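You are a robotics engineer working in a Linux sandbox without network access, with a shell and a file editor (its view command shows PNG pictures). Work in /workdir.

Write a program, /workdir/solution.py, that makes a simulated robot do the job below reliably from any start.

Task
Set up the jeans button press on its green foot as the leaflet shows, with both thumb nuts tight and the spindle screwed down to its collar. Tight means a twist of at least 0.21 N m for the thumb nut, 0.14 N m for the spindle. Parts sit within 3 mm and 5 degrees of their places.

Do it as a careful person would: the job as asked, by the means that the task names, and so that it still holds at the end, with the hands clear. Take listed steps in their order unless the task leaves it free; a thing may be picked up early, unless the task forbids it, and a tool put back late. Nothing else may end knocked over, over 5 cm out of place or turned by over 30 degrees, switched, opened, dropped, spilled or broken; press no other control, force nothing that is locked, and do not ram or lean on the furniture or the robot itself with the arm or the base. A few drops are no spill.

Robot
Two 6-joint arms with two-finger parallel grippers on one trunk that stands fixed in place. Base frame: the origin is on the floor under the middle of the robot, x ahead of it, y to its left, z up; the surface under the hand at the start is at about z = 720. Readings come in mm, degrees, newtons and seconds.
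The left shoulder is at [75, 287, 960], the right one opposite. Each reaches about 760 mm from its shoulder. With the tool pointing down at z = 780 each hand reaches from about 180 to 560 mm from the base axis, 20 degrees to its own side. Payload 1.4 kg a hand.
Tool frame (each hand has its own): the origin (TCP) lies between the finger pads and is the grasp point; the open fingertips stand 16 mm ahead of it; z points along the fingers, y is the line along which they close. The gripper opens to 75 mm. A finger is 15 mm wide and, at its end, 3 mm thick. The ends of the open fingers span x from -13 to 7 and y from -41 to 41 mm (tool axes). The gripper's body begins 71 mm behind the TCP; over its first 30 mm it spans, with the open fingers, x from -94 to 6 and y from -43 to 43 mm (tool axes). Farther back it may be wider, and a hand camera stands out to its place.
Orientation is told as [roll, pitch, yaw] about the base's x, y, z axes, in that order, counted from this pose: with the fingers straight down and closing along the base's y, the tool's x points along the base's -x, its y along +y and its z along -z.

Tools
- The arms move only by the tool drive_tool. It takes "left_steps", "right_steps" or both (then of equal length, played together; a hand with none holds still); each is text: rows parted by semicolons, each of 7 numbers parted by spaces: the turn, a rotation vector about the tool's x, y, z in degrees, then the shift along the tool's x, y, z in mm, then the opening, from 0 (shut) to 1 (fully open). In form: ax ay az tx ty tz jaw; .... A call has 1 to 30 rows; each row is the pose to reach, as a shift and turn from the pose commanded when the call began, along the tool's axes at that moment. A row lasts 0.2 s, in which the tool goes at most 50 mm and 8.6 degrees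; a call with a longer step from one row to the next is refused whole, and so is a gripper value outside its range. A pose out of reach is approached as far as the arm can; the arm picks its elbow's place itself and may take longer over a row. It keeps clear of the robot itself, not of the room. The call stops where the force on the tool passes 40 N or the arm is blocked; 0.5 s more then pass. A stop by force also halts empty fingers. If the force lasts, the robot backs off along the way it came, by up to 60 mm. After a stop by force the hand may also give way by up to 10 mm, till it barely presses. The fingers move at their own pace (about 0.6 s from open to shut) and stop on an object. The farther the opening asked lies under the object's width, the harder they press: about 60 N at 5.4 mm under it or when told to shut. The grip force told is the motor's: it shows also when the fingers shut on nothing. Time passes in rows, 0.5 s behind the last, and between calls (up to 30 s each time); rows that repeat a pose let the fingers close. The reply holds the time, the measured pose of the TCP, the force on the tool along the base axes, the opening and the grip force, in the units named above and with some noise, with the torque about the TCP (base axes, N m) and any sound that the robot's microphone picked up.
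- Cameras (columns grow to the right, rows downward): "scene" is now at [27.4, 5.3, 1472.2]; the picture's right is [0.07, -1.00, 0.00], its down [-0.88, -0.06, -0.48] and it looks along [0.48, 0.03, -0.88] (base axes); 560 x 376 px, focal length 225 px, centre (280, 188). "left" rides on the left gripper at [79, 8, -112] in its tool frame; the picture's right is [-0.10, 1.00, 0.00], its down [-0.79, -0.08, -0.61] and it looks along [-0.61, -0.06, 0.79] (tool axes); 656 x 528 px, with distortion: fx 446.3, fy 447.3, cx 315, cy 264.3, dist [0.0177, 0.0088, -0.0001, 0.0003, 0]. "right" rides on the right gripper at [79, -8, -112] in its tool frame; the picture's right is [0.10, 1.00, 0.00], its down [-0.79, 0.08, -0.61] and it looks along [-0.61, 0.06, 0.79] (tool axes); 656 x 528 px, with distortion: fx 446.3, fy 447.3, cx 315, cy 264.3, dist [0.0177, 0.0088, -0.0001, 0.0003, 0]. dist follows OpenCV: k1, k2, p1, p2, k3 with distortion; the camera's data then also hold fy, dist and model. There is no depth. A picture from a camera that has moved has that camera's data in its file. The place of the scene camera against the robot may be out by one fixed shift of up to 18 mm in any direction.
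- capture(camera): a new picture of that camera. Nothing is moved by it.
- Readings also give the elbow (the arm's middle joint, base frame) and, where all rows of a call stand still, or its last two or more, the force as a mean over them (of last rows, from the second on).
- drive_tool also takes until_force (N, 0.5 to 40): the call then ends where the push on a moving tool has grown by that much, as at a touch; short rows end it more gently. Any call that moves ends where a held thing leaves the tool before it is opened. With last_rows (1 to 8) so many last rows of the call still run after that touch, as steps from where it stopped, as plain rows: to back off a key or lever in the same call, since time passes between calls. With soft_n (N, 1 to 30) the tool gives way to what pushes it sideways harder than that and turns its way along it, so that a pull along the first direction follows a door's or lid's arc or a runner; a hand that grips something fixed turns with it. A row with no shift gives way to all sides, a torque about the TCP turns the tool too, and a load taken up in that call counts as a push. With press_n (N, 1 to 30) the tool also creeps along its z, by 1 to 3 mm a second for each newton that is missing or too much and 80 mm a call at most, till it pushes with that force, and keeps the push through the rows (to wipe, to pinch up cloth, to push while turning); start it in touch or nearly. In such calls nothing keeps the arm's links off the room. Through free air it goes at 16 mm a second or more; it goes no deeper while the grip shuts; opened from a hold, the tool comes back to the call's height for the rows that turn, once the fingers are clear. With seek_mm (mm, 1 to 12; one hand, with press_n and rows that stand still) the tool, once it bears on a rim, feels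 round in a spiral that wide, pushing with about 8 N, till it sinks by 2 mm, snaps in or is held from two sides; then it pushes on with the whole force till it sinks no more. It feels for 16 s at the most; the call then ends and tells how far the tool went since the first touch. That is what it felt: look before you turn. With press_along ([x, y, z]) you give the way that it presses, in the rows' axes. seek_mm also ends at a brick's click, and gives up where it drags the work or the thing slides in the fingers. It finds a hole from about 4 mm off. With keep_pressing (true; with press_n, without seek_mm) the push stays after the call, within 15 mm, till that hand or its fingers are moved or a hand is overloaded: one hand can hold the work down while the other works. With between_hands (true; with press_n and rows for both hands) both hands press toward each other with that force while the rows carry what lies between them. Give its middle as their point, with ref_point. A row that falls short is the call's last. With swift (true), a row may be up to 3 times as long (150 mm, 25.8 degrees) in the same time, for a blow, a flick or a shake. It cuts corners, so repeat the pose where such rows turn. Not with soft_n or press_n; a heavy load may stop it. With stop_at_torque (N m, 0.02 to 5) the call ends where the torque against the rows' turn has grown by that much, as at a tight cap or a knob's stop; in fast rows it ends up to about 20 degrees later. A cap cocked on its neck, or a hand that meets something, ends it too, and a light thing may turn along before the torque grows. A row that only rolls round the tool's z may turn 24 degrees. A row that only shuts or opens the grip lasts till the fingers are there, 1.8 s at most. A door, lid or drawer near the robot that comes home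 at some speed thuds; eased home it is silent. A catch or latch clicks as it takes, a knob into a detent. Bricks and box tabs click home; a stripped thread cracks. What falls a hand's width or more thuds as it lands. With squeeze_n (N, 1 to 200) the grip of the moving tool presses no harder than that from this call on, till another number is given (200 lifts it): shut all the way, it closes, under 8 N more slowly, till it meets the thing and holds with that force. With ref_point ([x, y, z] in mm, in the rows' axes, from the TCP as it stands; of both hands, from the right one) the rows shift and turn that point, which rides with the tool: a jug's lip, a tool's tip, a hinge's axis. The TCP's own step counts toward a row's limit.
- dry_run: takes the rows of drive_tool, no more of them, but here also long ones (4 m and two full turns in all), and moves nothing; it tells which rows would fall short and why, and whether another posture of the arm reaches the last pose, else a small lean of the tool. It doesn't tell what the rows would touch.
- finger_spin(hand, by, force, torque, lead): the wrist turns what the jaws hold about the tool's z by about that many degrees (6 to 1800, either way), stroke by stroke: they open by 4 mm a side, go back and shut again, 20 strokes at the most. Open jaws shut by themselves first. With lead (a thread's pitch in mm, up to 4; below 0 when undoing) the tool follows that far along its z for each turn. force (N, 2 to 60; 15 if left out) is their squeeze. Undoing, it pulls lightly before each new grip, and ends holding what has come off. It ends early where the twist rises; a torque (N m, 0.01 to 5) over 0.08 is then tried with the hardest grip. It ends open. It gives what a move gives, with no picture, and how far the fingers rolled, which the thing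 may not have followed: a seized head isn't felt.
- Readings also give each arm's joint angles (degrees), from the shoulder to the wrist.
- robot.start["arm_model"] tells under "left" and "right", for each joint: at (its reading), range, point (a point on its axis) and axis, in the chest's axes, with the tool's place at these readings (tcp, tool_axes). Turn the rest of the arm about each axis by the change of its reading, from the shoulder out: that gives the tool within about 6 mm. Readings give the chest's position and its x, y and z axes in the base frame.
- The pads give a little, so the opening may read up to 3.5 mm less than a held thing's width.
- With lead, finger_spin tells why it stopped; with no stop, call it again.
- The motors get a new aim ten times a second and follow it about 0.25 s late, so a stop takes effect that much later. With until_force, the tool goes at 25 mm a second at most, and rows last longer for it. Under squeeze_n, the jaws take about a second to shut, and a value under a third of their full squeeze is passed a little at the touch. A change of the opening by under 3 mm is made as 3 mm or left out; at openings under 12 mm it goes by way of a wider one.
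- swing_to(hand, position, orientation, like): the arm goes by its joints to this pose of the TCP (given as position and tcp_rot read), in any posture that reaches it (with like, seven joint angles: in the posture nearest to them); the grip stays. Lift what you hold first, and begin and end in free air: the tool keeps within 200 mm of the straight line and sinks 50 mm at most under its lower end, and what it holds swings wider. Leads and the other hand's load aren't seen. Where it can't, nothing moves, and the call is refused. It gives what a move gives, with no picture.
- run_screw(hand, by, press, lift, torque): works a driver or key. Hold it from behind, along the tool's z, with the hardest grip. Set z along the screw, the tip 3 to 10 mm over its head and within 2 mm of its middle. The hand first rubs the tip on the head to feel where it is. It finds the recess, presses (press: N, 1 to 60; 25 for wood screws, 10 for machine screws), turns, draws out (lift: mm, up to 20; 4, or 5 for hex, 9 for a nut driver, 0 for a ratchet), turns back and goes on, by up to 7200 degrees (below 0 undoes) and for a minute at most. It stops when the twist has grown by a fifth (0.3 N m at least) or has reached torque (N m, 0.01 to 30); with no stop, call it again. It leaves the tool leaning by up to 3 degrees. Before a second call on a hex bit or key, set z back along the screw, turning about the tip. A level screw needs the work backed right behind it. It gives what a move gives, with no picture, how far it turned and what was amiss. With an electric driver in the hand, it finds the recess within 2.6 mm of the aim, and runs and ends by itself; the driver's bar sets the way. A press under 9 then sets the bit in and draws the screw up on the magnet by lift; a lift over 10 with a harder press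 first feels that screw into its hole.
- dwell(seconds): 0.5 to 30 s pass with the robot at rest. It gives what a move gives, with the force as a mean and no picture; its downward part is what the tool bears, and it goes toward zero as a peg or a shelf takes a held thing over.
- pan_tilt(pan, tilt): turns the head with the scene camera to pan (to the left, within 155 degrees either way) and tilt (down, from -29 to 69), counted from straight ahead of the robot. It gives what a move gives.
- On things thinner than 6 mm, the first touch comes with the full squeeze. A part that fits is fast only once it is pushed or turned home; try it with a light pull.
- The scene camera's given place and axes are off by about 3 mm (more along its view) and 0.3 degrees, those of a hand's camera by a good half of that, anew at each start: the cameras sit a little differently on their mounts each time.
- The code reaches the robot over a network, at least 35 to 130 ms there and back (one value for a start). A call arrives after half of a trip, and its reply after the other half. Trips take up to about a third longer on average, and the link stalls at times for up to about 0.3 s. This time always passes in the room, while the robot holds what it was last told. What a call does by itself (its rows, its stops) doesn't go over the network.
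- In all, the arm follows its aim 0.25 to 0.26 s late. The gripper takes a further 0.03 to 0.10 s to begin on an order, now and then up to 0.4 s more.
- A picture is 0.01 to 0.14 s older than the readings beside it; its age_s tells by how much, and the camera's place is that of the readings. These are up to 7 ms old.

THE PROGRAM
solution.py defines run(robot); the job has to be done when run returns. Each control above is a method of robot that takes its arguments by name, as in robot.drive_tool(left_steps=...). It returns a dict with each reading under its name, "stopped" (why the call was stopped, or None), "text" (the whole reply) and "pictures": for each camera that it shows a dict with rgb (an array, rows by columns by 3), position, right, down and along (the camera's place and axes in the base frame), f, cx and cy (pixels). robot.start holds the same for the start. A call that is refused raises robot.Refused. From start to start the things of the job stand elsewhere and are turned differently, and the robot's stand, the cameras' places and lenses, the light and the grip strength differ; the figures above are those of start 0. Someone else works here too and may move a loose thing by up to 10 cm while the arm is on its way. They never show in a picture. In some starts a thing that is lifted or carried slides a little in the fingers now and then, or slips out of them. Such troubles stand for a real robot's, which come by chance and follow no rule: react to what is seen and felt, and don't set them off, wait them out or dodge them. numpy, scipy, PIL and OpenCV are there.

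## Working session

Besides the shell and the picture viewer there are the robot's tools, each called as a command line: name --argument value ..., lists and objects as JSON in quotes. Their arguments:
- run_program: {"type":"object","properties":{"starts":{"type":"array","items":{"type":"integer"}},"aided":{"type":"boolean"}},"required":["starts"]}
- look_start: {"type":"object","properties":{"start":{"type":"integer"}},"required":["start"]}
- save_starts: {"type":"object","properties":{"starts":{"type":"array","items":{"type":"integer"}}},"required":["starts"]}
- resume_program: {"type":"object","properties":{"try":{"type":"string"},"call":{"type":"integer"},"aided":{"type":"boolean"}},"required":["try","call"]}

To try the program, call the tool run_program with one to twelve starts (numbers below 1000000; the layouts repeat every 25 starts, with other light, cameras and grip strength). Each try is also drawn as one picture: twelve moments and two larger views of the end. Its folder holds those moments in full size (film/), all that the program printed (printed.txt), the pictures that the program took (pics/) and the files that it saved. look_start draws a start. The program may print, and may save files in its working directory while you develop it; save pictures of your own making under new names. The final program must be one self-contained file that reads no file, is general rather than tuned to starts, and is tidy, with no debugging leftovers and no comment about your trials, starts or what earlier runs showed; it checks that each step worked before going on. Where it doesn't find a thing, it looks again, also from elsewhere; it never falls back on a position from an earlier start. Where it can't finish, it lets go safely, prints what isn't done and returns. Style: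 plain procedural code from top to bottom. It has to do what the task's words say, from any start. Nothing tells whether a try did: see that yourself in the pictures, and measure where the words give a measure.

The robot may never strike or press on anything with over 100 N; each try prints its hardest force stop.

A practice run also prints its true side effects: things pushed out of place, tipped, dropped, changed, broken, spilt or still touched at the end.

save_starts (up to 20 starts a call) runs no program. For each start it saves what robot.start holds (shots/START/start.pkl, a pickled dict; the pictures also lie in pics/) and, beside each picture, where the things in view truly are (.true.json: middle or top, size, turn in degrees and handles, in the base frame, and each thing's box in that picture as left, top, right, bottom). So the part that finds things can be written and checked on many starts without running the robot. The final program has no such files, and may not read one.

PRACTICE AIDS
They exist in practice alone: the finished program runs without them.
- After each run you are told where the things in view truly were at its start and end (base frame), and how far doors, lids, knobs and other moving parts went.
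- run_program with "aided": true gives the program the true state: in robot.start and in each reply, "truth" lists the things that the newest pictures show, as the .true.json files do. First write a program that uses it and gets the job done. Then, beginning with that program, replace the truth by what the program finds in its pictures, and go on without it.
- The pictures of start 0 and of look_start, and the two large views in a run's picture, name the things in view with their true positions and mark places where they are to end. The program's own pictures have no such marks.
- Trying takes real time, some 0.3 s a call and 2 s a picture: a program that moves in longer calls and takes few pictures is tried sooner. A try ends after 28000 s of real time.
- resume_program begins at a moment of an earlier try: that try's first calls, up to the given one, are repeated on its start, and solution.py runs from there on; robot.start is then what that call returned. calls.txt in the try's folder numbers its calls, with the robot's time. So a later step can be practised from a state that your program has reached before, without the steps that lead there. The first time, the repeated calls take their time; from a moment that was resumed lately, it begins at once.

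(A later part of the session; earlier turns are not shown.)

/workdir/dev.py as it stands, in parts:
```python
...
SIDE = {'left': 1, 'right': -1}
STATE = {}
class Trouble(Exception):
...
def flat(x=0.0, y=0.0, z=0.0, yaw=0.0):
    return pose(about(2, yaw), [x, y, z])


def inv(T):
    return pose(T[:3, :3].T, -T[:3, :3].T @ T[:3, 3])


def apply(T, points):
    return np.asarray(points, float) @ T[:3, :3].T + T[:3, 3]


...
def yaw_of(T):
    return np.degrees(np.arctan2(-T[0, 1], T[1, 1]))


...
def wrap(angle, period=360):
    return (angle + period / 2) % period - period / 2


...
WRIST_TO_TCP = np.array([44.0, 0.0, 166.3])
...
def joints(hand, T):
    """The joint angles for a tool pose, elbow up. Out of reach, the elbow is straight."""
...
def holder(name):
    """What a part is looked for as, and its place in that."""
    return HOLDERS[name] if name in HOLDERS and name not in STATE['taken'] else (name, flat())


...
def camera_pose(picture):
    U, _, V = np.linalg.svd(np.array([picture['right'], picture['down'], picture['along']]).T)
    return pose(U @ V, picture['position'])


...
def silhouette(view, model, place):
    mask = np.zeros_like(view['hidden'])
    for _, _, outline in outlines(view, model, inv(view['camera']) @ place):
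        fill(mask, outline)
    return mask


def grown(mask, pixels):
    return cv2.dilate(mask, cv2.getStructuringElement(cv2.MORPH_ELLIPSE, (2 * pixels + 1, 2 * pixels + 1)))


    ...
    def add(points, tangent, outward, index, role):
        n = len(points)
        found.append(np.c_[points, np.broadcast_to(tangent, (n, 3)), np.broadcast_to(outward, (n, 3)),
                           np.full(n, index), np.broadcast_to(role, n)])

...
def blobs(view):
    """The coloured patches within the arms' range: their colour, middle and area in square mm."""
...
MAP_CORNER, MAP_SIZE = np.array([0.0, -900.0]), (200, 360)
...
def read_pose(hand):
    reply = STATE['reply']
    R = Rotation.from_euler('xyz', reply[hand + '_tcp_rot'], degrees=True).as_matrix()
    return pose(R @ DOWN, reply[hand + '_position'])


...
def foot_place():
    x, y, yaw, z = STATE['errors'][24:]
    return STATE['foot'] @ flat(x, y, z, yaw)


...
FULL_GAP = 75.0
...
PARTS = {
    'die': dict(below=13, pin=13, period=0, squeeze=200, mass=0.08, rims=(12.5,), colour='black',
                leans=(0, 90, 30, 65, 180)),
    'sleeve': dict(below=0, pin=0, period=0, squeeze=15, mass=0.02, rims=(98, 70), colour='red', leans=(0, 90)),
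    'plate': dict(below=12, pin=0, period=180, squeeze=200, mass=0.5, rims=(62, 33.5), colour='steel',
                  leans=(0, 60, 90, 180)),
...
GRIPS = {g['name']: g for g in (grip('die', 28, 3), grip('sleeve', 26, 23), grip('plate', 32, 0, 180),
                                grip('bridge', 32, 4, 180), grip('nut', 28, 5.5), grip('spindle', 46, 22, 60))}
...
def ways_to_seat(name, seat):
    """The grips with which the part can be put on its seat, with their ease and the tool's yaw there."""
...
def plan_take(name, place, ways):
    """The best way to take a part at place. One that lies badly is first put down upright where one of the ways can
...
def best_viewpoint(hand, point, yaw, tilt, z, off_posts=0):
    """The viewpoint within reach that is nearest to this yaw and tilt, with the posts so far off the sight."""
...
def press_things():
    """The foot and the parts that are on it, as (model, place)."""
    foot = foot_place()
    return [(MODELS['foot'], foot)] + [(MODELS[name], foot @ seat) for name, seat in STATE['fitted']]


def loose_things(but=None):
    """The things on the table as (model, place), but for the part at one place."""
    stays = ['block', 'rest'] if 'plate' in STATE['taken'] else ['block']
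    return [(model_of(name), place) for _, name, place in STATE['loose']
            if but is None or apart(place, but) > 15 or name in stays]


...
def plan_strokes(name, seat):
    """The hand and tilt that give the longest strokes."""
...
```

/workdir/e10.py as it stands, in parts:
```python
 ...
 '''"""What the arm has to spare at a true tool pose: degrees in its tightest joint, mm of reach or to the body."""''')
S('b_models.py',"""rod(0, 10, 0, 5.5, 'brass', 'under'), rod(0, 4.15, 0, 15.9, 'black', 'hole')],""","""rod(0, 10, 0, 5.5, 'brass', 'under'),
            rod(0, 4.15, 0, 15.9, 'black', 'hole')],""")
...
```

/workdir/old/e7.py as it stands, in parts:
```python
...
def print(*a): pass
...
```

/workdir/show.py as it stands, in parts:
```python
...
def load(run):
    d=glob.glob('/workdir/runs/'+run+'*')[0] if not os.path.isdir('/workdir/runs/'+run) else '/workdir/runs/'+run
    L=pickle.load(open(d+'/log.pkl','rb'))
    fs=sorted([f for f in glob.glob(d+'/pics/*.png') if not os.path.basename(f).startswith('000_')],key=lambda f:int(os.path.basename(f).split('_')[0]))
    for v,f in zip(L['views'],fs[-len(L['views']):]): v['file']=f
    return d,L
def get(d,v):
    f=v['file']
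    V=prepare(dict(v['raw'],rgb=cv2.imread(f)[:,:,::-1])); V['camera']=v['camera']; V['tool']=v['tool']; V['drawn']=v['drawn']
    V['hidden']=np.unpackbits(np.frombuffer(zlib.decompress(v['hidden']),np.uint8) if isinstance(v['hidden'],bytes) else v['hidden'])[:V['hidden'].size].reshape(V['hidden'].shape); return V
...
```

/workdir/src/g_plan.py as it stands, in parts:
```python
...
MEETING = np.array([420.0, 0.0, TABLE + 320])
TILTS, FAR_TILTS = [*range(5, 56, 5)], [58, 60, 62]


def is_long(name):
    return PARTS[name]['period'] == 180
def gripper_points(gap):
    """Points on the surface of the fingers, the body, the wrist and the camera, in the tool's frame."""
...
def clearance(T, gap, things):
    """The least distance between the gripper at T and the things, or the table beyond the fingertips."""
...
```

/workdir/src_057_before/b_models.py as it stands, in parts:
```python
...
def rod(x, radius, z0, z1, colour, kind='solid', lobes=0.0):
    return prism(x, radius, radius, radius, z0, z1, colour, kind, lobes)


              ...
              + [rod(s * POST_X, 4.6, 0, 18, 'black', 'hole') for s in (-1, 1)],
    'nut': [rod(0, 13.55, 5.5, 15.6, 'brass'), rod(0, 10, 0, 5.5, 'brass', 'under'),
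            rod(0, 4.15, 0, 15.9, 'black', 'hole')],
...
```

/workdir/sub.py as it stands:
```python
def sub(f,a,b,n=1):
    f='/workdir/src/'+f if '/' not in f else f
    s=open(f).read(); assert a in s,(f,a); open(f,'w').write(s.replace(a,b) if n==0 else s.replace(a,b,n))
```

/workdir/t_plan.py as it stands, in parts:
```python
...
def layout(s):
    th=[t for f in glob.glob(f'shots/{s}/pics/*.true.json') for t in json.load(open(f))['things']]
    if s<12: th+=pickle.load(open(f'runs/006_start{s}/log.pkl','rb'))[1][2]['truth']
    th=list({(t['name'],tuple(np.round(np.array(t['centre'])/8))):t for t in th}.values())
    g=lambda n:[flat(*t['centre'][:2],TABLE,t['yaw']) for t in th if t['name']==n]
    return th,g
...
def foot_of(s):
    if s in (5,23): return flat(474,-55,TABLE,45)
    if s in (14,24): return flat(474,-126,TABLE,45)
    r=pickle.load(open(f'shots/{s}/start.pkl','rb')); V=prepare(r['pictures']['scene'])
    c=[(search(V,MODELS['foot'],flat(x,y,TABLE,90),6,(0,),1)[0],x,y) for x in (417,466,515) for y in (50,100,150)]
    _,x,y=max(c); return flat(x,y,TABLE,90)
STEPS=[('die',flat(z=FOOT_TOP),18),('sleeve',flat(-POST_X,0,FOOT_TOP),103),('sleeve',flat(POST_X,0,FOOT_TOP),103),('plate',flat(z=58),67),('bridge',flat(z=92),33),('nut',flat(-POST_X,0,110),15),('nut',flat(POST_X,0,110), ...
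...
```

```bash
cd /workdir; cp -r src src_065; cat t_motor.py; echo ------; cat t_flip2.py; echo ------; cat t_plan2.py; echo ------; cat t_mc.py; echo; echo -----; cat build.py; cat lint.py; grep -n "clearance(" *.py src/*.py | grep -v "^dev.py\|^solution.py\|^final"
```

```text
from show import *
import re
def motor_gap(hand,T,things,L,r):
    M=np.array([(-x,r*np.cos(a),r*np.sin(a)) for x in np.arange(30,L+1,5) for a in np.arange(0,6.2,0.2)])
    P=apply(T@flat(*-WRIST_TO_TCP,joints(hand,T)[5]),M); least=1e3
    for model,place in things:
        near=apply(inv(place),P)
        for p in model:
            if p['kind']!='hole': least=min(least,np.maximum(beside(near,p),near[:,2]-p['z'][1]).min())
    return least
d,L=load('065_start100'); STATE.clear(); STATE.update(L['state']); STATE['fitted']=STEPS[:7]; STATE['clouds']={}
things=press_things()+[(MODELS['nut'],foot_place()@flat(z=7)@s) for n,s in STEPS[5:7]]
t=[t for t in L['trace'] if t['call']==759][0]
print('contact pose',[(Lx,round(motor_gap('left',t['tool'],things,Lx,30))) for Lx in (50,60,70,80,90)],'gripper',clearance(t['tool'],43,things))
out=[]
for d in glob.glob('runs/04[89]_start*')+glob.glob('runs/05[045]_start*')+glob.glob('runs/065_start*'):
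    L=pickle.load(open(d+'/log.pkl','rb')); STATE.clear(); STATE.update(L['state']); fit_at=[int(c) for c in re.findall(r'\[(\d+) \d+\] FITTED',open(d+'/debug.txt').read())]
    for t in L['trace']:
        T=t['tool']; q=joints(t['hand'],T)
        if apply(T@flat(*-WRIST_TO_TCP,q[5]),[-70,0,0])[2]<TABLE+200:
            STATE['fitted']=STEPS[:sum(c<t['call'] for c in fit_at)]
            out.append((round(motor_gap(t['hand'],T,press_things(),80,30)),d[5:],t['call']))
print(sorted(out)[:10])
------
from show import *
import dev,re
dev.say=lambda *a:None
cases=[]
for d in sorted(glob.glob('runs/065_start*')+glob.glob('runs/055_start*')+glob.glob('runs/048_start*')):
    d,L=load(d[5:]); lines=open(d+'/debug.txt').read().splitlines()
    for i,l in enumerate(lines):
        m=re.match(r'\[(\d+) \d+\]   best \S+ \[([^\]]*)\] lean (\S+)',l)
        if m and 'any nut' in lines[i-1] and not 20<float(m.group(3))<160:
            p=np.array(m.group(2).split(),float); cs=[int(x[1:].split()[0]) for x in lines[i-2:i]]
            vs=[[v for v in L['views'] if v['call']==c][0] for c in cs]
            ts=[t for v in vs for t in v['truth'] if t['name']=='thumb nut' and np.hypot(*(np.array(t['centre'][:2])-p[:2]))<30]
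            cases.append((d[-12:],cs[1],ts[0]['tilt'] if ts else 180,p,[get(d,v) for v in vs]))
for name,c,tilt,p,Vs in cases:
    out=''
    for r,h in ((10,4.15),(8.5,4.15),(8,4.15)):
        dev.MODELS['nut'][1]=rod(0,r,0,5.5,'brass','under'); res=[]
        for lean in (0,180):
            best=[]
            for V in Vs:
                T=search_edges(V,edge_field(V),MODELS['nut'],resting_on('nut',about(0,lean),np.r_[p[:2],TABLE]),40)[1]
                T=fit(V,MODELS['nut'],T,[8,8,3,6,6,8])['place']; best.append((sum(agreement(W,'nut',T) for W in Vs),lowest('nut',T)-TABLE))
            res.append(max(best))
        out+=' | r%.1f up %.2f (%.0f) down %.2f (%.0f)'%(r,*res[0],*res[1])
    print(name,c,tilt,out,flush=True)
------
from t_plan import *
import time
_r=pickle.load(open('shots/0/start.pkl','rb')); STATE['reply']=_r; STATE['mount']={h:inv(read_pose(h))@camera_pose(_r['pictures'][h]) for h in SIDE}; STATE['tried']=dict(take=[],turn=[])
for s in map(int,sys.argv[1:]) if len(sys.argv)>1 else range(25):
    STATE.update(errors=np.zeros(28),clouds={},fitted=[],foot=foot_of(s),distance={k:np.full(MAP_SIZE,500.) for k in ('thing','tall','edge')},taken=set(),load={h:0 for h in SIDE})
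    th,g=layout(s); d,sp=g('cup die')[0],g('spindle')[0]; way=(sp[:3,3]-d[:3,3])/85
    B=flat(*(d[:3,3]+45*way),np.degrees(np.arctan2(way[1],way[0])))
    STATE['loose']=[(1,'bridge',T) for T in g('bridge')]+[(1,'sleeve',T) for T in g('spring sleeve')]+[(1,'nut',T) for T in g('thumb nut')]+[(1,'block',B)]+[(1,'rest',T) for T in g('punch plate')]
    out='%2d'%s
    for name,seat,_ in STEPS:
        seen_as,inside=holder(name); c=[x for x in STATE['loose'] if x[1]==seen_as]
        if not c: continue
        ways=ways_to_seat(name,seat)
        ps=[(plan_take(name,x[2]@inside,ways),x) for x in c]
        p,x=max(ps,key=lambda p:(p[0] or {'ease':0})['ease'])
        out+=' %s:%s'%(name[:3],'%s%d/%.2f'%(p['hand'][0],p['tilt'],p['ease']) if p else 'NONE')
        if p and name=='die': out+='(%d)'%wrap(p['seat_yaw']-yaw_of(foot_place()),180)
        if p and ('down' in p or p['how'] is not GRIPS[name]): out+='[%d,%d,%d>%s]'%(p['how']['width'],p['how']['shift'],p['how']['roll'],p['down'][:2,3].round() if 'down' in p else '')
        if p and best_viewpoint(p['hand'],apply(x[2],[0,0,15]),p['yaw'],5,890) is None: out+='NOVIEW'
        if 'pitch' in PARTS[name]:
            STATE['reply']=_r; import io,contextlib
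            with contextlib.redirect_stdout(io.StringIO()): q=plan_strokes(name,seat)
            STATE['tried']['turn']=[]; out+='{%s%d,%d}'%(q['hand'][0],q['tilt'],q['first']-q['last'])
        if name!='die': STATE['loose']=[y for y in STATE['loose'] if y is not x]
        STATE['fitted'].append((name,seat)); STATE['taken'].add(name)
    print(out,flush=True)
------
"""Monte Carlo of the planner on dropped parts: python3 t_mc.py PARITY N"""
from dev import *
import dev,time,sys,glob,re,collections
dev.say=lambda *a:None
rng=np.random.default_rng(int(sys.argv[1])); N=int(sys.argv[2])
only=sys.argv[3].split(',') if len(sys.argv)>3 else None
dirs=sorted(glob.glob('runs/049_start*')+glob.glob('runs/050_start*')+['runs/054_start224'])[int(sys.argv[1])%2::2]
REST={'die':(90,90,180,0),'sleeve':(0,90),'plate':(60,90,180),'bridge':(0,90,180),'nut':(0,180,90),'spindle':(107,77,180)}
import os; OLD=open("mc0.txt").read()+open("mc1.txt").read()
count=collections.Counter(); fails=collections.Counter()
def settle(name,T):
    lean=lean_of(T); target=min(PARTS[name]['leans'],key=lambda l:abs(l-lean))
    z=T[:3,2]; ax=np.cross([0,0,1],z); n=np.linalg.norm(ax)
    R=turn(ax/n*(target-lean))@T[:3,:3] if n>1e-6 else T[:3,:3]
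    return resting_on(name,R,np.r_[middle_of(name,T)[:2],TABLE])
for d in dirs:
    L=pickle.load(open(d+'/log.pkl','rb')); text=open(d+'/debug.txt').read()
    starts=[None]+[int(c) for c in re.findall(r'\[(\d+) \d+\] FITTED',text)]
    starts[0]=int(re.search(r'\[(\d+) \d+\] errors',text).group(1))
    for k,(name,seat) in enumerate(STEPS):
        if k>=len(starts) or (only and name not in only): continue
        STATE.clear(); STATE.update(pickle.loads(L['snaps'][starts[k]+2])); STATE['distance']=L['state']['distance']; STATE['clouds']={}
        wanted,inside=holder(name); own=[s for s in STATE['loose'] if s[1]==wanted]
        if not own: continue
        home=(own[0][2]@inside)[:3,3]
        if wanted==name: STATE['loose'].remove(own[0]) if False else STATE.update(loose=[s for s in STATE['loose'] if s is not own[0]])
        STATE['taken'].add(name); STATE['tried']=dict(take=[],turn=[])
        for n in range(N):
            for _ in range(50):
                f=rng.choice([0,rng.uniform()]); p=home+(foot_place()[:3,3]-home)*f+np.r_[rng.normal(0,55,2),0]; p[2]=TABLE
                lean=rng.choice(REST[name]); P=resting_on(name,about(2,rng.uniform(0,360))@about(0,lean),p)
                pts=apply(P,np.vstack([rim_at(q,z) for q in MODELS[name] for z in q['z']]))
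                if distance_to(pts,press_things()+loose_things()).min()>0 and distance('edge',pts).min()>3 and distance('thing',pts).min()>0: break
            else: continue
            if os.environ.get('REDO') and str(middle_of(name,P)[:2].round()) not in OLD: continue
            first=P; why='loops'; near=distance_to(pts,press_things()+loose_things()).min()
            for rnd in range(5):
                try: plan,_=choose(name,seat,[P])
                except Trouble: why='none%d'%rnd; break
                if 'down' not in plan: why=None; break
                T=grip_pose(plan['how'],P,plan['yaw'],plan['tilt']); P=settle(name,plan['down']@inv(T)@P)
            count[name,lean]+=1
            if why:
                fails[name,lean]+=1; m=middle_of(name,first)
                print(d[-3:],name,lean,why,m[:2].round(),'reach',round(min(np.hypot(*(m-arm_base(h))[:2]) for h in SIDE)),'near',round(near),flush=True)
for k in sorted(count): print('SUM',k[0],k[1],fails[k],count[k])

-----
import glob,sys,re,pickle,zlib,base64
def source(final=False,extra=(),saved=''):
    fs=sorted(glob.glob('/workdir/src/[a-y]_*.py')); t=''.join(open(f).read() for f in fs)
    if final: t=''.join(l for l in t.splitlines(True) if not l.rstrip().endswith('#D'))
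    else: t+=open('/workdir/src/z_debug.py').read()+saved+''.join(open(e).read() for e in extra)
    return t
if __name__=='__main__':
    final='final' in sys.argv; saved=''
    for a in sys.argv[1:]:
        if a.startswith('at='):
            run,call=a[3:].split(':'); d=(glob.glob('/workdir/runs/'+run)+sorted(glob.glob('/workdir/runs/'+run+'*')))[0]; L=pickle.load(open(d+'/log.pkl','rb'))
            S=L.get('snaps',{}).get(int(call)); S=pickle.loads(S) if S else L['state']
            S['distance']={k:m.clip(0,255).astype('uint8') for k,m in (L['state'].get('distance') or dict(zip(('thing','tall','edge'),L['state']['surroundings']+L['state']['surroundings'][:1]))).items()}
            saved='\nSAVED=(%s,%r)\n'%(call,base64.b64encode(zlib.compress(pickle.dumps(S))))
    t=source(final,[a for a in sys.argv[1:] if a.endswith('.py')],saved)
    open('/workdir/solution.py','w').write(t); open('/workdir/dev.py','w').write(source()); compile(t,'s','exec'); print(len(t.splitlines()),'lines')
import ast,re,builtins
s=open('solution.py').read(); t=ast.parse(s)
loads=[n.id for n in ast.walk(t) if isinstance(n,ast.Name) and isinstance(n.ctx,ast.Load)]
top=set()
for n in t.body:
    if isinstance(n,(ast.FunctionDef,ast.ClassDef)): top.add(n.name)
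    elif isinstance(n,ast.Assign): top|={x.id for a in n.targets for x in ast.walk(a) if isinstance(x,ast.Name)}
    elif isinstance(n,(ast.Import,ast.ImportFrom)): top|={a.asname or a.name for a in n.names}
print('unused top',[x for x in top if x not in loads])
for f in t.body:
    if isinstance(f,ast.FunctionDef):
        st={n.id for n in ast.walk(f) if isinstance(n,ast.Name) and isinstance(n.ctx,ast.Store)}|{a.arg for a in ast.walk(f) if isinstance(a,ast.arg)}|{n.name for n in ast.walk(f) if isinstance(n,(ast.FunctionDef,ast.ExceptHandler)) and n is not f and n.name}
        ld={n.id for n in ast.walk(f) if isinstance(n,ast.Name) and isinstance(n.ctx,ast.Load)}
        u=st-ld-{'_'}; und=ld-st-top-set(dir(builtins)); sh=st&(top|set(dir(builtins)))-{'_'}
        if u or und or sh: print(f.name,'unused',u,'undefined',und,'shadows',sh)
print('long',[i+1 for i,l in enumerate(s.splitlines()) if len(l)>120],'blank3','\n\n\n\n' in s)
print(sorted(set(re.findall(r"STATE\['([\w ]+)'\]",s))))
e12.py:9:S('g_plan.py',"    free = clearance(T, gap, things)\n","    free = clearance(T, gap, things) + STATE['nearer']\n")
e21.py:25:sub('g_plan.py',"        if room(hand, T) > 8 and clearance(T, FULL_GAP, []) > 12:","        if room(hand, T) > 8 and past_posts(hand, T, point) >= off_posts and clearance(T, FULL_GAP, []) > 12:")
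e5.py:136:    free = clearance(T, gap, things)
t_319.py:22:        rows.append((round(min(room('left',T),room('left',flat(z=37)@T)),1),round(clearance(T,w['how']['width']+SPARE_GAP,things),1),w['tilt'],round(yaw_of(T)),round(w['how']['width']),round(w['how']['tip'])))
t_b.py:10:    print(how['width'],how['shift'],tilt,round(room('left',T),1),round(clearance(T,50,things),1),distance('thing',pts).min(),distance('tall',pts).min(),best_yaw('left',how,P,tilt,25,18,things))
t_cock.py:13:    print(d[-3:],foot_place()[:2,3].round(),plan['hand'],plan['tilt'],round(wrap(plan['seat_yaw']-yaw_of(foot_place()),180)),'clear',[round(min(clearance(flat(z=z)@T,28+g,press_things()) for z in (0,12,25)),1) for g in (5,8,11,14,18)],end=' ')
t_motor.py:14:print('contact pose',[(Lx,round(motor_gap('left',t['tool'],things,Lx,30))) for Lx in (50,60,70,80,90)],'gripper',clearance(t['tool'],43,things))
t_stop.py:8:            T=t['tool']; print(r[-3:],t['call'],t['hand'][0],'q',joints(t['hand'],t['read']).round(),'tcp',(inv(foot_place())@T)[:3,3].round(),'F',np.round(t['F']),'clear %.0f'%clearance(T,t['gap'],press_things()),'|',' '.join(prev.split()[2:5]))
t_syn2.py:17:            c=clearance(T,how['width']+SPARE_GAP,things); best=max(best,(round(min(r,c-.5),1),round(r,1),round(c,1),round(yaw),round(clearance(T,how['width']+SPARE_GAP,[]),1)))
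t_up.py:23:        out.append('%4d:%4d/%4d/%4d%s'%(wrap(yaw-heading(hand,P[:3,3])),room(hand,T),room(hand,flat(z=70)@T),clearance(T,64,things),'' if points_down(T) else '!'))
x5.py:12:            if T is None or clearance(T,75,press_things()+loose_things())<10: continue
src/g_plan.py:79:def clearance(T, gap, things):
src/g_plan.py:130:    free = clearance(T, gap, things) + STATE['nearer']
src/g_plan.py:353:        if room(hand, T) > 8 and past_posts(hand, T, point) >= off_posts and clearance(T, FULL_GAP, []) > 12:
```

```bash
cd /workdir; cat > t_plan3.py <<'EOF'
from t_plan import *
import time
_r=pickle.load(open('shots/0/start.pkl','rb')); STATE['reply']=_r; STATE['mount']={h:inv(read_pose(h))@camera_pose(_r['pictures'][h]) for h in SIDE}; STATE['tried']=dict(take=[],turn=[])
for s in map(int,sys.argv[1:]) if len(sys.argv)>1 else range(25):
    STATE.update(errors=np.zeros(28),clouds={},fitted=[],foot=foot_of(s),distance={k:np.full(MAP_SIZE,500.) for k in ('thing','tall','edge')},taken=set(),load={h:0 for h in SIDE},nearer=0.0)
    th,g=layout(s); d,sp=g('cup die')[0],g('spindle')[0]; way=(sp[:3,3]-d[:3,3])/85
    B=flat(*(d[:3,3]+45*way),np.degrees(np.arctan2(way[1],way[0])))
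    STATE['loose']=[(1,'bridge',T) for T in g('bridge')]+[(1,'sleeve',T) for T in g('spring sleeve')]+[(1,'nut',T) for T in g('thumb nut')]+[(1,'block',B)]+[(1,'rest',T) for T in g('punch plate')]
    out='%2d'%s
    for name,seat in STEPS:
        seen_as,inside=holder(name); c=[x for x in STATE['loose'] if x[1]==seen_as]
        if not c: continue
        ways=ways_to_seat(name,seat)
        ps=[(plan_take(name,x[2]@inside,ways),x) for x in c]
        p,x=max(ps,key=lambda p:(p[0] or {'ease':0})['ease'])
        out+=' %s:%s'%(name[:3],'%s%d/%.2f'%(p['hand'][0],p['tilt'],p['ease']) if p else 'NONE')
        if p and name=='die': out+='(%d)'%wrap(p['seat_yaw']-yaw_of(foot_place()),180)
        if p and ('down' in p or p['how'] is not GRIPS[name]): out+='[%d,%d,%d>%s]'%(p['how']['width'],p['how']['shift'],p['how']['roll'],p['down'][:2,3].round() if 'down' in p else '')
        if p and best_viewpoint(p['hand'],apply(x[2],[0,0,15]),p['yaw'],5,890) is None: out+='NOVIEW'
        if 'pitch' in PARTS[name]:
            STATE['reply']=_r; import io,contextlib
            with contextlib.redirect_stdout(io.StringIO()): q=plan_strokes(name,seat)
            STATE['tried']['turn']=[]; out+='{%s%d,%d}'%(q['hand'][0],q['tilt'],q['first']-q['last'])
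        if name!='die': STATE['loose']=[y for y in STATE['loose'] if y is not x]
        STATE['fitted'].append((name,seat)); STATE['taken'].add(name)
    print(out,flush=True)
EOF
nproc; python3 build.py; cat t_plan.py | head -30; (time python3 t_plan3.py 0 1) 2>&1 | tail -8
```

```text
2
2298 lines
from dev import *
import sys,glob,json
def layout(s):
    th=[t for f in glob.glob(f'shots/{s}/pics/*.true.json') for t in json.load(open(f))['things']]
    if s<12: th+=pickle.load(open(f'runs/006_start{s}/log.pkl','rb'))[1][2]['truth']
    th=list({(t['name'],tuple(np.round(np.array(t['centre'])/8))):t for t in th}.values())
    g=lambda n:[flat(*t['centre'][:2],TABLE,t['yaw']) for t in th if t['name']==n]
    return th,g
FEET={}
def foot_of(s):
    if s in (5,23): return flat(474,-55,TABLE,45)
    if s in (14,24): return flat(474,-126,TABLE,45)
    r=pickle.load(open(f'shots/{s}/start.pkl','rb')); V=prepare(r['pictures']['scene'])
    c=[(search(V,MODELS['foot'],flat(x,y,TABLE,90),6,(0,),1)[0],x,y) for x in (417,466,515) for y in (50,100,150)]
    _,x,y=max(c); return flat(x,y,TABLE,90)
STEPS=[('die',flat(z=FOOT_TOP),18),('sleeve',flat(-POST_X,0,FOOT_TOP),103),('sleeve',flat(POST_X,0,FOOT_TOP),103),('plate',flat(z=58),67),('bridge',flat(z=92),33),('nut',flat(-POST_X,0,110),15),('nut',flat(POST_X,0,110),15),('spindle',flat(z=118),50)]
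def setup(s):
    STATE.update(errors=np.zeros(28),clouds={},fitted=[],foot=foot_of(s),distance={k:np.full(MAP_SIZE,500.) for k in ('thing','tall','edge')})
    th,g=layout(s)
    B=(g('die block')+[flat(-900,0,0)])[0]; sp=g('spindle')
    if sp and apply(inv(B),sp[0][:3,3])[0]<0: B=B@flat(yaw=180)
    STATE['loose']=[(1,'bridge',T) for T in g('bridge')]+[(1,'sleeve',T) for T in g('spring sleeve')]+[(1,'nut',T) for T in g('thumb nut')]+[(1,'full block',B)]+[(1,'plate on rest',T) for T in g('plate rest')]
if __name__=='__main__':
  for s in range(25):
    setup(s); out='%2d %s '%(s,STATE['foot'][:2,3].round())
    for name,seat,rise in STEPS:
        seen_as,inside=holder(name)
        c=[x for x in STATE['loose'] if x[1]==seen_as or 'block' in x[1] and 'block' in seen_as]
        ps=[(plan_grip(name,x[2]@inside,foot_place()@seat,rise),x) for x in c]
        ps=sorted(ps,key=lambda p:-(p[0] or {'ease':0})['ease'])
  File "/workdir/t_plan3.py", line 10, in <module>
    for name,seat in STEPS:
        ^^^^^^^^^
ValueError: too many values to unpack (expected 2)

real	0m0.956s
user	0m0.901s
sys	0m0.152s
```

```bash
cd /workdir; sed -i 's/for name,seat in STEPS:/for name,seat,_ in STEPS:/' t_plan3.py; (time (python3 t_plan3.py $(seq 0 12) > pl_a.txt 2>&1 & python3 t_plan3.py $(seq 13 24) > pl_b.txt 2>&1; wait)); cat pl_a.txt pl_b.txt > plans_before.txt; cat plans_before.txt
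```

```text
 0 die:r20/0.44(-90) sle:l25/0.88 sle:l25/0.87 pla:l15/0.78 bri:l15/0.87 nut:r10/0.96{r10,180} nut:l35/0.77{l15,200} spi:r25/0.92{l15,180}
 1 die:l50/0.40(-90) sle:l25/0.87 sle:l30/0.84 pla:l20/0.58 bri:l25/0.76 nut:l15/0.94{l15,160} nut:l15/0.96{l15,200} spi:r35/0.78{l15,120}
 2 die:r20/0.44(-90) sle:l25/0.87 sle:r25/0.87 pla:l15/0.81 bri:l15/0.39 nut:r10/0.96{r10,180} nut:l15/0.98{l15,200} spi:r25/0.91{l15,180}
 3 die:r50/0.39(-90) sle:l30/0.87 sle:l40/0.71 pla:l35/0.56 bri:l35/0.66 nut:l35/0.63{r45,140} nut:l40/0.64{l20,140} spi:r35/0.73{l25,120}
 4 die:l20/0.46(-90) sle:l30/0.87 sle:l30/0.87 pla:l10/0.59 bri:l25/0.75 nut:l25/0.90{l10,200} nut:l45/0.58{l15,200} spi:l35/0.70{l15,180}
 5 die:r10/0.42(-90) sle:l30/0.87 sle:l30/0.86 pla:l30/0.20[35,0,-24>] bri:r35/0.00[28,0,0>[318. 116.]] nut:r15/0.98{r15,200} nut:r25/0.77{r40,140} spi:r25/0.88{r15,120}
 6 die:r50/0.39(-90) sle:l30/0.87 sle:l25/0.87 pla:l20/0.11[35,0,24>] bri:l30/0.47 nut:r30/0.72{r45,140} nut:l45/0.38{l20,140} spi:r35/0.73{l25,120}
 7 die:r20/0.44(-90) sle:l25/0.88 sle:l25/0.87 pla:l15/0.81 bri:l15/0.75 nut:r10/0.96{r10,180} nut:l15/0.93{l15,200} spi:r25/0.90{l15,180}
 8 die:r20/0.44(-90) sle:l30/0.87 sle:l20/0.86 pla:l15/0.82 bri:l20/0.77 nut:r10/0.96{r10,180} nut:r30/0.72{l15,200} spi:r25/0.90{l15,180}
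 9 die:l50/0.39(-90) sle:r30/0.87 sle:l25/0.87 pla:l35/0.63 bri:l35/0.61 nut:r30/0.72{r45,140} nut:l45/0.58{l20,140} spi:r35/0.75{l25,120}
10 die:l50/0.39(-90) sle:r30/0.87 sle:l25/0.87 pla:l15/0.28[35,0,24>] bri:l35/0.63 nut:r30/0.71{r45,140} nut:r50/0.32{l20,140} spi:r35/0.74{l25,120}
11 die:l50/0.39(-90) sle:l25/0.87 sle:l25/0.87 pla:l30/0.59 bri:l35/0.61 nut:l30/0.81{l30,140} nut:l15/0.94{l20,160} spi:r45/0.63{l20,120}
12 die:l50/0.39(-90) sle:l25/0.87 sle:l30/0.87 pla:l15/0.79 bri:r30/0.81 nut:l15/0.95{l15,200} nut:l40/0.69{l15,200} spi:r30/0.83{l15,180}
13 die:l50/0.40(-90) sle:l35/0.79 pla:l30/0.42 bri:l35/0.66 nut:r30/0.69{r45,140} nut:l45/0.58{l20,140} spi:r35/0.74{l25,120}
14 die:r5/0.49(-90) sle:l40/0.71 sle:r45/0.64 pla:r40/0.19[35,0,-24>] bri:r35/0.68 nut:r15/0.98{r15,200} nut:r20/0.91{r20,140} spi:r20/0.93{r15,120}
15 die:l50/0.39(-90) sle:r25/0.88 sle:r25/0.87 pla:l15/0.80 bri:l15/0.33 nut:r10/0.96{r10,180} nut:l10/0.95{l15,200} spi:r25/0.86{l15,180}
16 die:r20/0.44(-90) sle:r25/0.87 sle:l35/0.79 pla:l25/0.76 bri:l25/0.74 nut:l20/0.91{l25,140} nut:l35/0.72{l10,200} spi:r30/0.85{l15,120}
17 die:r20/0.44(-90) sle:r25/0.88 sle:l15/0.76 pla:l25/0.50 bri:l15/0.85 nut:r10/0.97{r10,180} nut:l30/0.80{l15,200} spi:r25/0.91{l15,180}
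18 die:l50/0.40(-90) sle:l30/0.87 sle:l25/0.87 pla:l15/0.27[35,0,24>] bri:l30/0.55 nut:l30/0.81{l30,140} nut:l15/0.94{l20,160} spi:r45/0.63{l20,120}
19 die:l10/0.47(-90) sle:l25/0.87 sle:l15/0.82 pla:l15/0.27[35,0,24>] bri:l25/0.80 nut:l25/0.78{l15,160} nut:l40/0.66{l15,200} spi:l30/0.82{l15,120}
20 die:r50/0.39(-90) sle:l30/0.87 sle:l25/0.87 pla:l20/0.28[35,0,24>] bri:l35/0.67 nut:r30/0.72{r45,140} nut:l20/0.87{l20,140} spi:r45/0.61{l25,120}
21 die:l50/0.39(-90) sle:l25/0.87 sle:l25/0.87 pla:l15/0.80 bri:l15/0.89 nut:l15/0.98{l15,200} nut:l40/0.69{l15,200} spi:r30/0.82{l15,180}
22 die:r20/0.44(-90) sle:r25/0.87 sle:l25/0.87 pla:l15/0.80 bri:r35/0.70 nut:r10/0.97{r10,180} nut:r30/0.72{l15,200} spi:r25/0.88{l15,180}
23 die:r5/0.43(-90) sle:l30/0.87 sle:l30/0.87 pla:r50/0.18[32,48,0>] bri:l25/0.01[32,0,0>[347.  92.]] nut:r15/0.98{r15,200} nut:r25/0.77{r40,140} spi:r25/0.92{r15,120}
24 die:r5/0.49(-90) sle:r35/0.79 sle:l60/0.00[26,0,0>[346.   4.]] pla:r50/0.11[32,57,0>] bri:r25/0.87 nut:r15/0.98{r15,200} nut:r20/0.91{r20,140} spi:r20/0.89{r15,120}
real	1m37.728s
user	3m4.803s
sys	0m0.355s
```

```bash
cd /workdir; cat sub.py; cat > e25.py <<'EOF'
from sub import sub
sub('g_plan.py',"TILTS, FAR_TILTS = [*range(5, 56, 5)], [58, 60, 62]\n","""TILTS, FAR_TILTS = [*range(5, 56, 5)], [58, 60, 62]
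# Points on the housing of the fifth joint's motor, from the wrist's middle.
MOTOR = np.array([(x, 30 * np.cos(a), 30 * np.sin(a)) for x in (-50, -65, -80) for a in np.arange(0, 6.2, 0.3)])
""")
sub('g_plan.py','''def clearance(T, gap, things):
    """The least distance between the gripper at T and the things, or the table beyond the fingertips."""
    local = gripper_points(round(gap))
''','''def clearance(hand, T, gap, things):
    """The least distance between the hand at T and the things, or the table beyond the fingertips."""
    local = np.r_[gripper_points(round(gap)), apply(flat(*-WRIST_TO_TCP, joints(hand, T)[5]), MOTOR)]
''')
sub('g_plan.py',"free = clearance(T, gap, things) + STATE['nearer']","free = clearance(hand, T, gap, things) + STATE['nearer']")
sub('g_plan.py',"clearance(T, FULL_GAP, []) > 12","clearance(hand, T, FULL_GAP, []) > 12")
sub('b_models.py',"rod(0, 10, 0, 5.5, 'brass', 'under')","rod(0, 8.5, 0, 5.5, 'brass', 'under')")
EOF
python3 e25.py; python3 build.py; (time (python3 t_plan3.py $(seq 0 12) > pl_a.txt 2>&1 & python3 t_plan3.py $(seq 13 24) > pl_b.txt 2>&1; wait)); cat pl_a.txt pl_b.txt > plans_after.txt; diff plans_before.txt plans_after.txt && echo same
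```

```text
def sub(f,a,b,n=1):
    f='/workdir/src/'+f if '/' not in f else f
    s=open(f).read(); assert a in s,(f,a); open(f,'w').write(s.replace(a,b) if n==0 else s.replace(a,b,n))
2300 lines
same
real	1m34.702s
user	3m1.314s
sys	0m0.305s
```

```bash
cd /workdir; cat show.py; grep -n "any nut\|survey\|TROUBLE\|best" runs/065_start109/debug.txt | sed -n 1,80p | cut -c1-220
```

```text
from dev import *
import sys,glob,os
def load(run):
    d=glob.glob('/workdir/runs/'+run+'*')[0] if not os.path.isdir('/workdir/runs/'+run) else '/workdir/runs/'+run
    L=pickle.load(open(d+'/log.pkl','rb'))
    fs=sorted([f for f in glob.glob(d+'/pics/*.png') if not os.path.basename(f).startswith('000_')],key=lambda f:int(os.path.basename(f).split('_')[0]))
    for v,f in zip(L['views'],fs[-len(L['views']):]): v['file']=f
    return d,L
def get(d,v):
    f=v['file']
    V=prepare(dict(v['raw'],rgb=cv2.imread(f)[:,:,::-1])); V['camera']=v['camera']; V['tool']=v['tool']; V['drawn']=v['drawn']
    V['hidden']=np.unpackbits(np.frombuffer(zlib.decompress(v['hidden']),np.uint8) if isinstance(v['hidden'],bytes) else v['hidden'])[:V['hidden'].size].reshape(V['hidden'].shape); return V
if __name__=='__main__':
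    d,L=load(sys.argv[1]); ims=[]
    for c in sys.argv[2:]:
        v=min(L['views'],key=lambda v:abs(v['call']-int(c))); im=drawn(get(d,v))
        im=im[110:528,70:590].copy() if v['hand']!='scene' else cv2.resize(im[::-1,::-1],(520,418))
        cv2.putText(im,str(v['call']),(5,20),0,0.7,(0,0,255),2); ims.append(im)
    n=3 if len(ims)>4 or len(ims)==3 else 2
    while len(ims)%n: ims.append(ims[0]*0)
    cv2.imwrite('/workdir/v/a.png',np.vstack([np.hstack(ims[i:i+n]) for i in range(0,len(ims),n)]))
13:[46 69] survey bridge 0.95 [421. 277.] block 0.92 [ 464. -231.] rest 0.90 [534. 279.] nut 0.89 [651.  52.] nut 0.88 [ 396. -111.] sleeve 0.87 [429.  81.] sleeve 0.87 [384. 169.]
15:[47 69] survey bridge 0.96 [419. 276.] block 0.92 [ 464. -232.] rest 0.90 [534. 279.] nut 0.89 [651.  53.] nut 0.88 [ 392. -111.] sleeve 0.87 [429.  80.] sleeve 0.87 [384. 169.]
26:[72 114] survey bridge 0.95 [419. 276.] rest 0.91 [534. 278.] block 0.91 [ 464. -232.] nut 0.89 [651.  53.] nut 0.88 [ 396. -111.] sleeve 0.87 [429.  80.] sleeve 0.87 [384. 169.]
29:[82 132]   best 3.16 [376.6   1.  733.1] lean 88.68 low 719.17 TRUE [([390.0, 11.0, 734.0], -41.0, 90), ([470.0, -224.0, 738.0], -64.0, 0)]
40:[104 166] survey bridge 0.95 [419. 276.] block 0.91 [ 463. -232.] rest 0.90 [534. 278.] nut 0.88 [651.  53.] nut 0.88 [ 396. -111.] sleeve 0.87 [429.  81.] sleeve 0.87 [384. 169.]
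43:[112 181]   best 2.87 [380.9   0.8 732. ] lean 90.03 low 718.19 TRUE [([394.0, 11.0, 734.0], -42.0, 90), ([470.0, -224.0, 738.0], -64.0, 0)]
47:[118 190] TROUBLE die it is not where it was seen [([443.0, -56.0, 734.0], 6.0, 90), ([470.0, -224.0, 738.0], -64.0, 0)]
48:[121 198] survey bridge 0.95 [419. 276.] block 0.91 [ 463. -232.] rest 0.90 [534. 279.] nut 0.88 [652.  53.] nut 0.88 [ 396. -111.] sleeve 0.87 [428.  80.] sleeve 0.87 [384. 169.]
51:[130 215]   best 3.23 [431.5 -57.3 731.5] lean 90.14 low 717.75 TRUE [([443.0, -56.0, 734.0], 6.0, 90), ([470.0, -224.0, 738.0], -64.0, 0)]
61:[158 268] survey bridge 0.95 [419. 276.] block 0.91 [ 463. -232.] rest 0.91 [534. 279.] nut 0.89 [651.  53.] nut 0.88 [ 396. -111.] sleeve 0.87 [429.  81.] sleeve 0.87 [384. 169.]
64:[165 281]   best 3.3 [381.8  -4.8 739.2] lean 0.27 low 719.27 TRUE [([390.0, 4.0, 733.0], -119.0, 0), ([470.0, -224.0, 738.0], -64.0, 0)]
86:[209 347] survey bridge 0.95 [419. 276.] block 0.91 [ 463. -231.] rest 0.91 [534. 279.] nut 0.89 [651.  52.] nut 0.88 [ 396. -111.] sleeve 0.87 [429.  80.] sleeve 0.86 [384. 169.]
95:[238 403] survey bridge 0.95 [419. 276.] block 0.91 [ 464. -232.] rest 0.90 [538. 276.] nut 0.89 [651.  53.] nut 0.88 [ 396. -111.] sleeve 0.87 [384. 169.] sleeve 0.86 [383.  -3.]
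98:[245 415]   best 3.19 [382.2  -2.1 732.1] lean 92.56 low 718.58 TRUE [([387.0, 176.0, 738.0], 168.0, 0), ([391.0, 4.0, 732.0], 138.0, 90)]
109:[267 449] survey bridge 0.95 [419. 276.] block 0.91 [ 463. -232.] rest 0.90 [534. 279.] nut 0.89 [652.  53.] nut 0.88 [ 392. -111.] sleeve 0.87 [384. 169.] sleeve 0.87 [380.  -3.]
112:[275 461]   best 3.21 [380.4  -2.8 731.5] lean 89.79 low 718.67 TRUE [([387.0, 176.0, 738.0], 168.0, 0), ([389.0, 5.0, 732.0], 135.0, 90)]
122:[305 516] survey bridge 0.95 [419. 276.] block 0.91 [ 463. -232.] rest 0.90 [533. 280.] nut 0.89 [651.  53.] nut 0.89 [ 396. -111.] sleeve 0.87 [384. 169.] sleeve 0.85 [384.   3.]
125:[313 530]   best 3.35 [379.9   7.4 737.4] lean 1.4 low 719.16 TRUE [([387.0, 176.0, 738.0], 168.0, 0), ([388.0, 12.0, 738.0], -49.0, 0)]
173:[378 616] survey bridge 0.95 [419. 276.] block 0.91 [ 463. -232.] rest 0.91 [538. 276.] nut 0.88 [651.  52.] nut 0.88 [ 396. -111.] sleeve 0.87 [384. 169.]
203:[436 688] survey bridge 0.95 [419. 276.] block 0.91 [ 463. -232.] rest 0.91 [534. 278.] nut 0.89 [651.  53.] nut 0.88 [ 396. -111.]
239:[490 756] survey bridge 0.96 [419. 276.] rest 0.95 [539. 275.] block 0.91 [ 463. -232.] nut 0.89 [651.  53.] nut 0.88 [ 396. -111.]
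250:[515 793] survey rest 0.95 [539. 275.] block 0.91 [ 463. -232.] nut 0.89 [651.  52.] bridge 0.88 [381.   0.] nut 0.88 [ 396. -111.]
253:[523 808]   best 3.48 [377.8   3.8 729.1] lean 0.36 low 719.83 TRUE [([387.0, 9.0, 733.0], 138.0, 0)]
284:[569 878] survey rest 0.95 [539. 276.] block 0.91 [ 463. -232.] nut 0.90 [651.  53.] nut 0.88 [ 396. -111.]
293:[597 925] survey rest 0.95 [539. 276.] block 0.91 [ 463. -232.] nut 0.88 [ 396. -111.] nut 0.75 [384.  -5.]
294:[602 932]   any nut [376.7   1.4 730.1] [(np.float64(1.57), 1, 0), (np.float64(1.52), 4, 12), (np.float64(1.36), 7, 23), (np.float64(1.34), 96, -2)]
295:[607 942]   any nut [ 389.6 -108.1  731.2] [(np.float64(1.51), 3, 0), (np.float64(1.44), 4, 10), (np.float64(1.44), 78, 0), (np.float64(1.44), 78, 1)]
296:[607 942]   best 3.18 [ 389.6 -108.1  731.2] lean 1.48 low 720.4 TRUE [([389.0, 4.0, 734.0], -42.0, 90), ([402.0, -104.0, 728.0], -100.0, 0)]
307:[631 979] survey rest 0.95 [539. 276.] block 0.91 [ 463. -232.] nut 0.86 [376. -93.] nut 0.76 [385.  -5.]
308:[636 985]   any nut [372.  -93.7 727.6] [(np.float64(1.63), 2, 0), (np.float64(1.51), 3, 11), (np.float64(1.5), 91, 1), (np.float64(1.46), 79, 1)]
309:[639 992]   any nut [375.7 -93.2 731.1] [(np.float64(1.63), 0, 0), (np.float64(1.45), 77, 0), (np.float64(1.44), 2, 10), (np.float64(1.42), 68, -3)]
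310:[639 992]   best 3.26 [377.3 -95.9 730.6] lean 0.28 low 720.01 TRUE [([389.0, 4.0, 734.0], -42.0, 90), ([387.0, -86.0, 728.0], -97.0, 0)]
318:[654 1016] TROUBLE nut the right hand was stopped: stopped in row 4 (right hand): the held thing left the tool; the commanded pose is now the measured one [([389.0, 4.0, 734.0], -42.0, 90), ([390.0, -83.0, 751.0], -9
321:[665 1030] survey rest 0.95 [539. 275.] block 0.90 [ 462. -232.] nut 0.75 [384.  -5.]
322:[669 1035]   any nut [380.9 -88.6 720. ] [(np.float64(1.54), 93, -1), (np.float64(1.5), 89, 0), (np.float64(1.49), 87, 0), (np.float64(1.47), 87, 1)]
323:[672 1042]   any nut [379.   -4.9 733.3] [(np.float64(1.42), 88, 2), (np.float64(1.41), 88, 1), (np.float64(1.41), 88, 1), (np.float64(1.41), 89, 9)]
324:[672 1042]   best 2.93 [378.4  -5.9 734.1] lean 88.68 low 720.46 TRUE [([389.0, 4.0, 734.0], -42.0, 90), ([451.0, -123.0, 728.0], -107.0, 0)]
334:[697 1087] survey rest 0.95 [539. 276.] block 0.90 [ 462. -232.] nut 0.87 [384.  -4.]
335:[701 1093]   any nut [380.1  -2.4 730.2] [(np.float64(1.58), 3, 1), (np.float64(1.53), 4, 10), (np.float64(1.48), 78, 0), (np.float64(1.48), 78, 1)]
336:[704 1100]   any nut [379.9  -2.8 731.7] [(np.float64(1.63), 0, 0), (np.float64(1.45), 2, 10), (np.float64(1.42), 77, 1), (np.float64(1.41), 77, 1)]
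337:[704 1100]   best 3.28 [382.6  -5.  730.7] lean 0.42 low 720.04 TRUE [([391.0, 4.0, 728.0], 2.0, 0), ([451.0, -123.0, 728.0], -107.0, 0)]
367:[744 1162] survey rest 0.95 [539. 275.] block 0.90 [ 462. -232.]
368:[749 1170]   any nut [590.2  -9.8 735. ] [(np.float64(0.52), 178, -1), (np.float64(0.5), 178, 11), (np.float64(0.49), 61, 0), (np.float64(0.49), 89, 0)]
369:[755 1183]   any nut [580.1  50.1 735. ] [(np.float64(0.5), 60, 110), (np.float64(0.46), 90, 109), (np.float64(0.45), 91, 110), (np.float64(0.45), 175, 107)]
370:[758 1191] survey rest 0.96 [536. 276.] block 0.92 [ 461. -231.]
371:[760 1193] survey rest 0.96 [542. 277.] block 0.92 [ 467. -234.]
372:[762 1195] survey rest 0.96 [538. 278.] block 0.91 [ 462. -233.]
373:[766 1200] survey rest 0.91 [544. 275.] block 0.82 [ 462. -233.]
374:[771 1208]   any nut [ 586.  -120.4  735. ] [(np.float64(0.2), 59, 25), (np.float64(0.2), 60, 25), (np.float64(0.19), 60, 25), (np.float64(0.19), 60, 25)]
375:[774 1212] survey rest 0.81 [540. 278.] block 0.73 [ 462. -233.]
376:[779 1221]   any nut [568.5 131.8 735. ] [(np.float64(0.51), 62, 24), (np.float64(0.48), 60, 12), (np.float64(0.47), 61, 24), (np.float64(0.46), 61, 0)]
377:[784 1232] survey rest 0.96 [544. 282.] block 0.66 [ 462. -233.]
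378:[789 1240] survey rest 0.94 [544. 279.] block 0.60 [ 462. -233.]
379:[792 1245] survey rest 0.85 [544. 279.] block 0.82 [ 458. -231.]
380:[795 1248] survey block 0.86 [ 457. -228.] rest 0.76 [544. 279.]
381:[800 1257]   any nut [612.6 -97.4 735. ] [(np.float64(0.22), 60, 0), (np.float64(0.22), 61, -1), (np.float64(0.22), 60, 0), (np.float64(0.21), 62, -1)]
382:[803 1265] survey block 0.89 [ 457. -240.] rest 0.77 [ 467. -264.]
383:[806 1271] survey block 0.90 [ 455. -235.]
384:[811 1278]   any nut [666.3 140.  735. ] [(np.float64(0.39), 1, 25), (np.float64(0.39), 1, 13), (np.float64(0.39), 91, 11), (np.float64(0.35), 59, 0)]
385:[811 1278] TROUBLE nut it is nowhere to be seen [([517.0, -2.0, 845.0], -80.0, 0), ([451.0, -123.0, 728.0], -107.0, 0)]
386:[814 1284] survey rest 0.95 [539. 279.] block 0.91 [ 462. -232.]
387:[818 1291]   any nut [589.9  -8.6 735. ] [(np.float64(0.48), 63, -1), (np.float64(0.47), 60, 0), (np.float64(0.47), 1, 0), (np.float64(0.46), 90, 0)]
388:[823 1302]   any nut [580.5  50.  735. ] [(np.float64(0.5), 91, 109), (np.float64(0.48), 2, 108), (np.float64(0.48), 177, 110), (np.float64(0.46), 59, 110)]
389:[826 1309] survey rest 0.95 [536. 276.] block 0.92 [ 461. -232.]
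390:[828 1312] survey rest 0.96 [541. 277.] block 0.92 [ 466. -234.]
391:[830 1314] survey rest 0.95 [539. 278.] block 0.91 [ 462. -230.]
392:[834 1319] survey rest 0.90 [544. 275.] block 0.82 [ 462. -230.]
393:[839 1327]   any nut [ 586.9 -122.   735. ] [(np.float64(0.19), 61, 25), (np.float64(0.19), 61, 25), (np.float64(0.19), 62, 25), (np.float64(0.19), 59, 25)]
394:[842 1332] survey rest 0.80 [540. 277.] block 0.74 [ 462. -230.]
395:[847 1340]   any nut [567.5 132.2 735. ] [(np.float64(0.51), 61, 12), (np.float64(0.5), 60, 1), (np.float64(0.48), 61, 0), (np.float64(0.45), 63, 23)]
396:[852 1351] survey rest 0.96 [544. 282.] block 0.66 [ 462. -230.]
397:[857 1360] survey rest 0.94 [544. 279.] block 0.62 [546. 252.]
398:[860 1364] survey rest 0.85 [544. 279.] block 0.82 [ 458. -232.]
399:[863 1367] survey block 0.86 [ 457. -226.] rest 0.76 [544. 279.]
400:[868 1376]   any nut [611.8 -96.1 735. ] [(np.float64(0.22), 60, 0), (np.float64(0.21), 63, -1), (np.float64(0.21), 62, 0), (np.float64(0.21), 59, 0)]
401:[871 1384] survey block 0.89 [ 457. -239.] rest 0.77 [ 467. -263.]
402:[874 1390] survey block 0.90 [ 455. -236.]
403:[877 1393]   any nut [ 423.6 -442.   735. ] [(np.float64(0.58), 57, 0), (np.float64(0.58), 90, 1), (np.float64(0.56), 179, 24), (np.float64(0.54), 90, 0)]
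404:[882 1402]   any nut [670.2 143.6 735. ] [(np.float64(0.38), 91, 11), (np.float64(0.38), 1, 24), (np.float64(0.37), 1, 1), (np.float64(0.36), 1, 13)]
405:[882 1402] TROUBLE nut it is nowhere to be seen [([517.0, -2.0, 845.0], -80.0, 0), ([451.0, -123.0, 728.0], -107.0, 0)]
```

```bash
cd /workdir; cat > t_clue.py <<'EOF'
from show import *
import dev
d,L=load('065_start109')
for c in (744,758,760,762,766,774,784,789,792,795,803,806):
    v=min(L['views'],key=lambda v:abs(v['call']-c)); V=get(d,v)
    k=min(L['snaps'],key=lambda k:abs(k-c)); STATE.clear(); STATE.update(pickle.loads(L['snaps'][k])); STATE['distance']=L['state']['distance']
    shrink=1 if v['hand']=='scene' else 4
    known=np.max([silhouette(V,m,p) for m,p in press_things()+loose_things()],axis=0)
    out='%d %s '%(v['call'],v['hand'])
    for g in (None,2,3):
        W=V if g is None else dict(V,hidden=V['hidden']|grown(known,g*shrink))
        out+=' | '+' '.join('%s/%d'%(m[:2].round().astype(int),a) for s,m,a in blobs(W) if s=='warm' and 100<a<2600)
    print(out)
EOF
python3 t_clue.py
```

```text
744 scene  | [590 -10]/924 [580  50]/869 | [ 439 -127]/457 | [ 439 -125]/376
758 scene  | [576  46]/952 [586 -14]/996 | [ 437 -127]/702 | [ 438 -126]/592
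760 scene  | [593  -4]/1071 [582  54]/1003 | [ 442 -129]/543 | [ 442 -127]/448
762 scene  | [593  -9]/925 [582  50]/917 | [ 439 -127]/466 | [ 439 -126]/386
766 left  | [576 -32]/1324 [ 586 -120]/1741 |  | 
774 right  | [579  70]/1520 [568 132]/1265 |  | 
784 right  |  |  | 
789 left  |  |  | 
792 left  |  | [ 434 -116]/265 | [ 435 -112]/105
795 left  | [598 -11]/1134 [613 -97]/1321 | [ 438 -116]/400 | [ 438 -113]/232
803 right  |  |  | 
806 right  | [666 140]/2361 | [ 434 -132]/559 | [ 433 -130]/426
```

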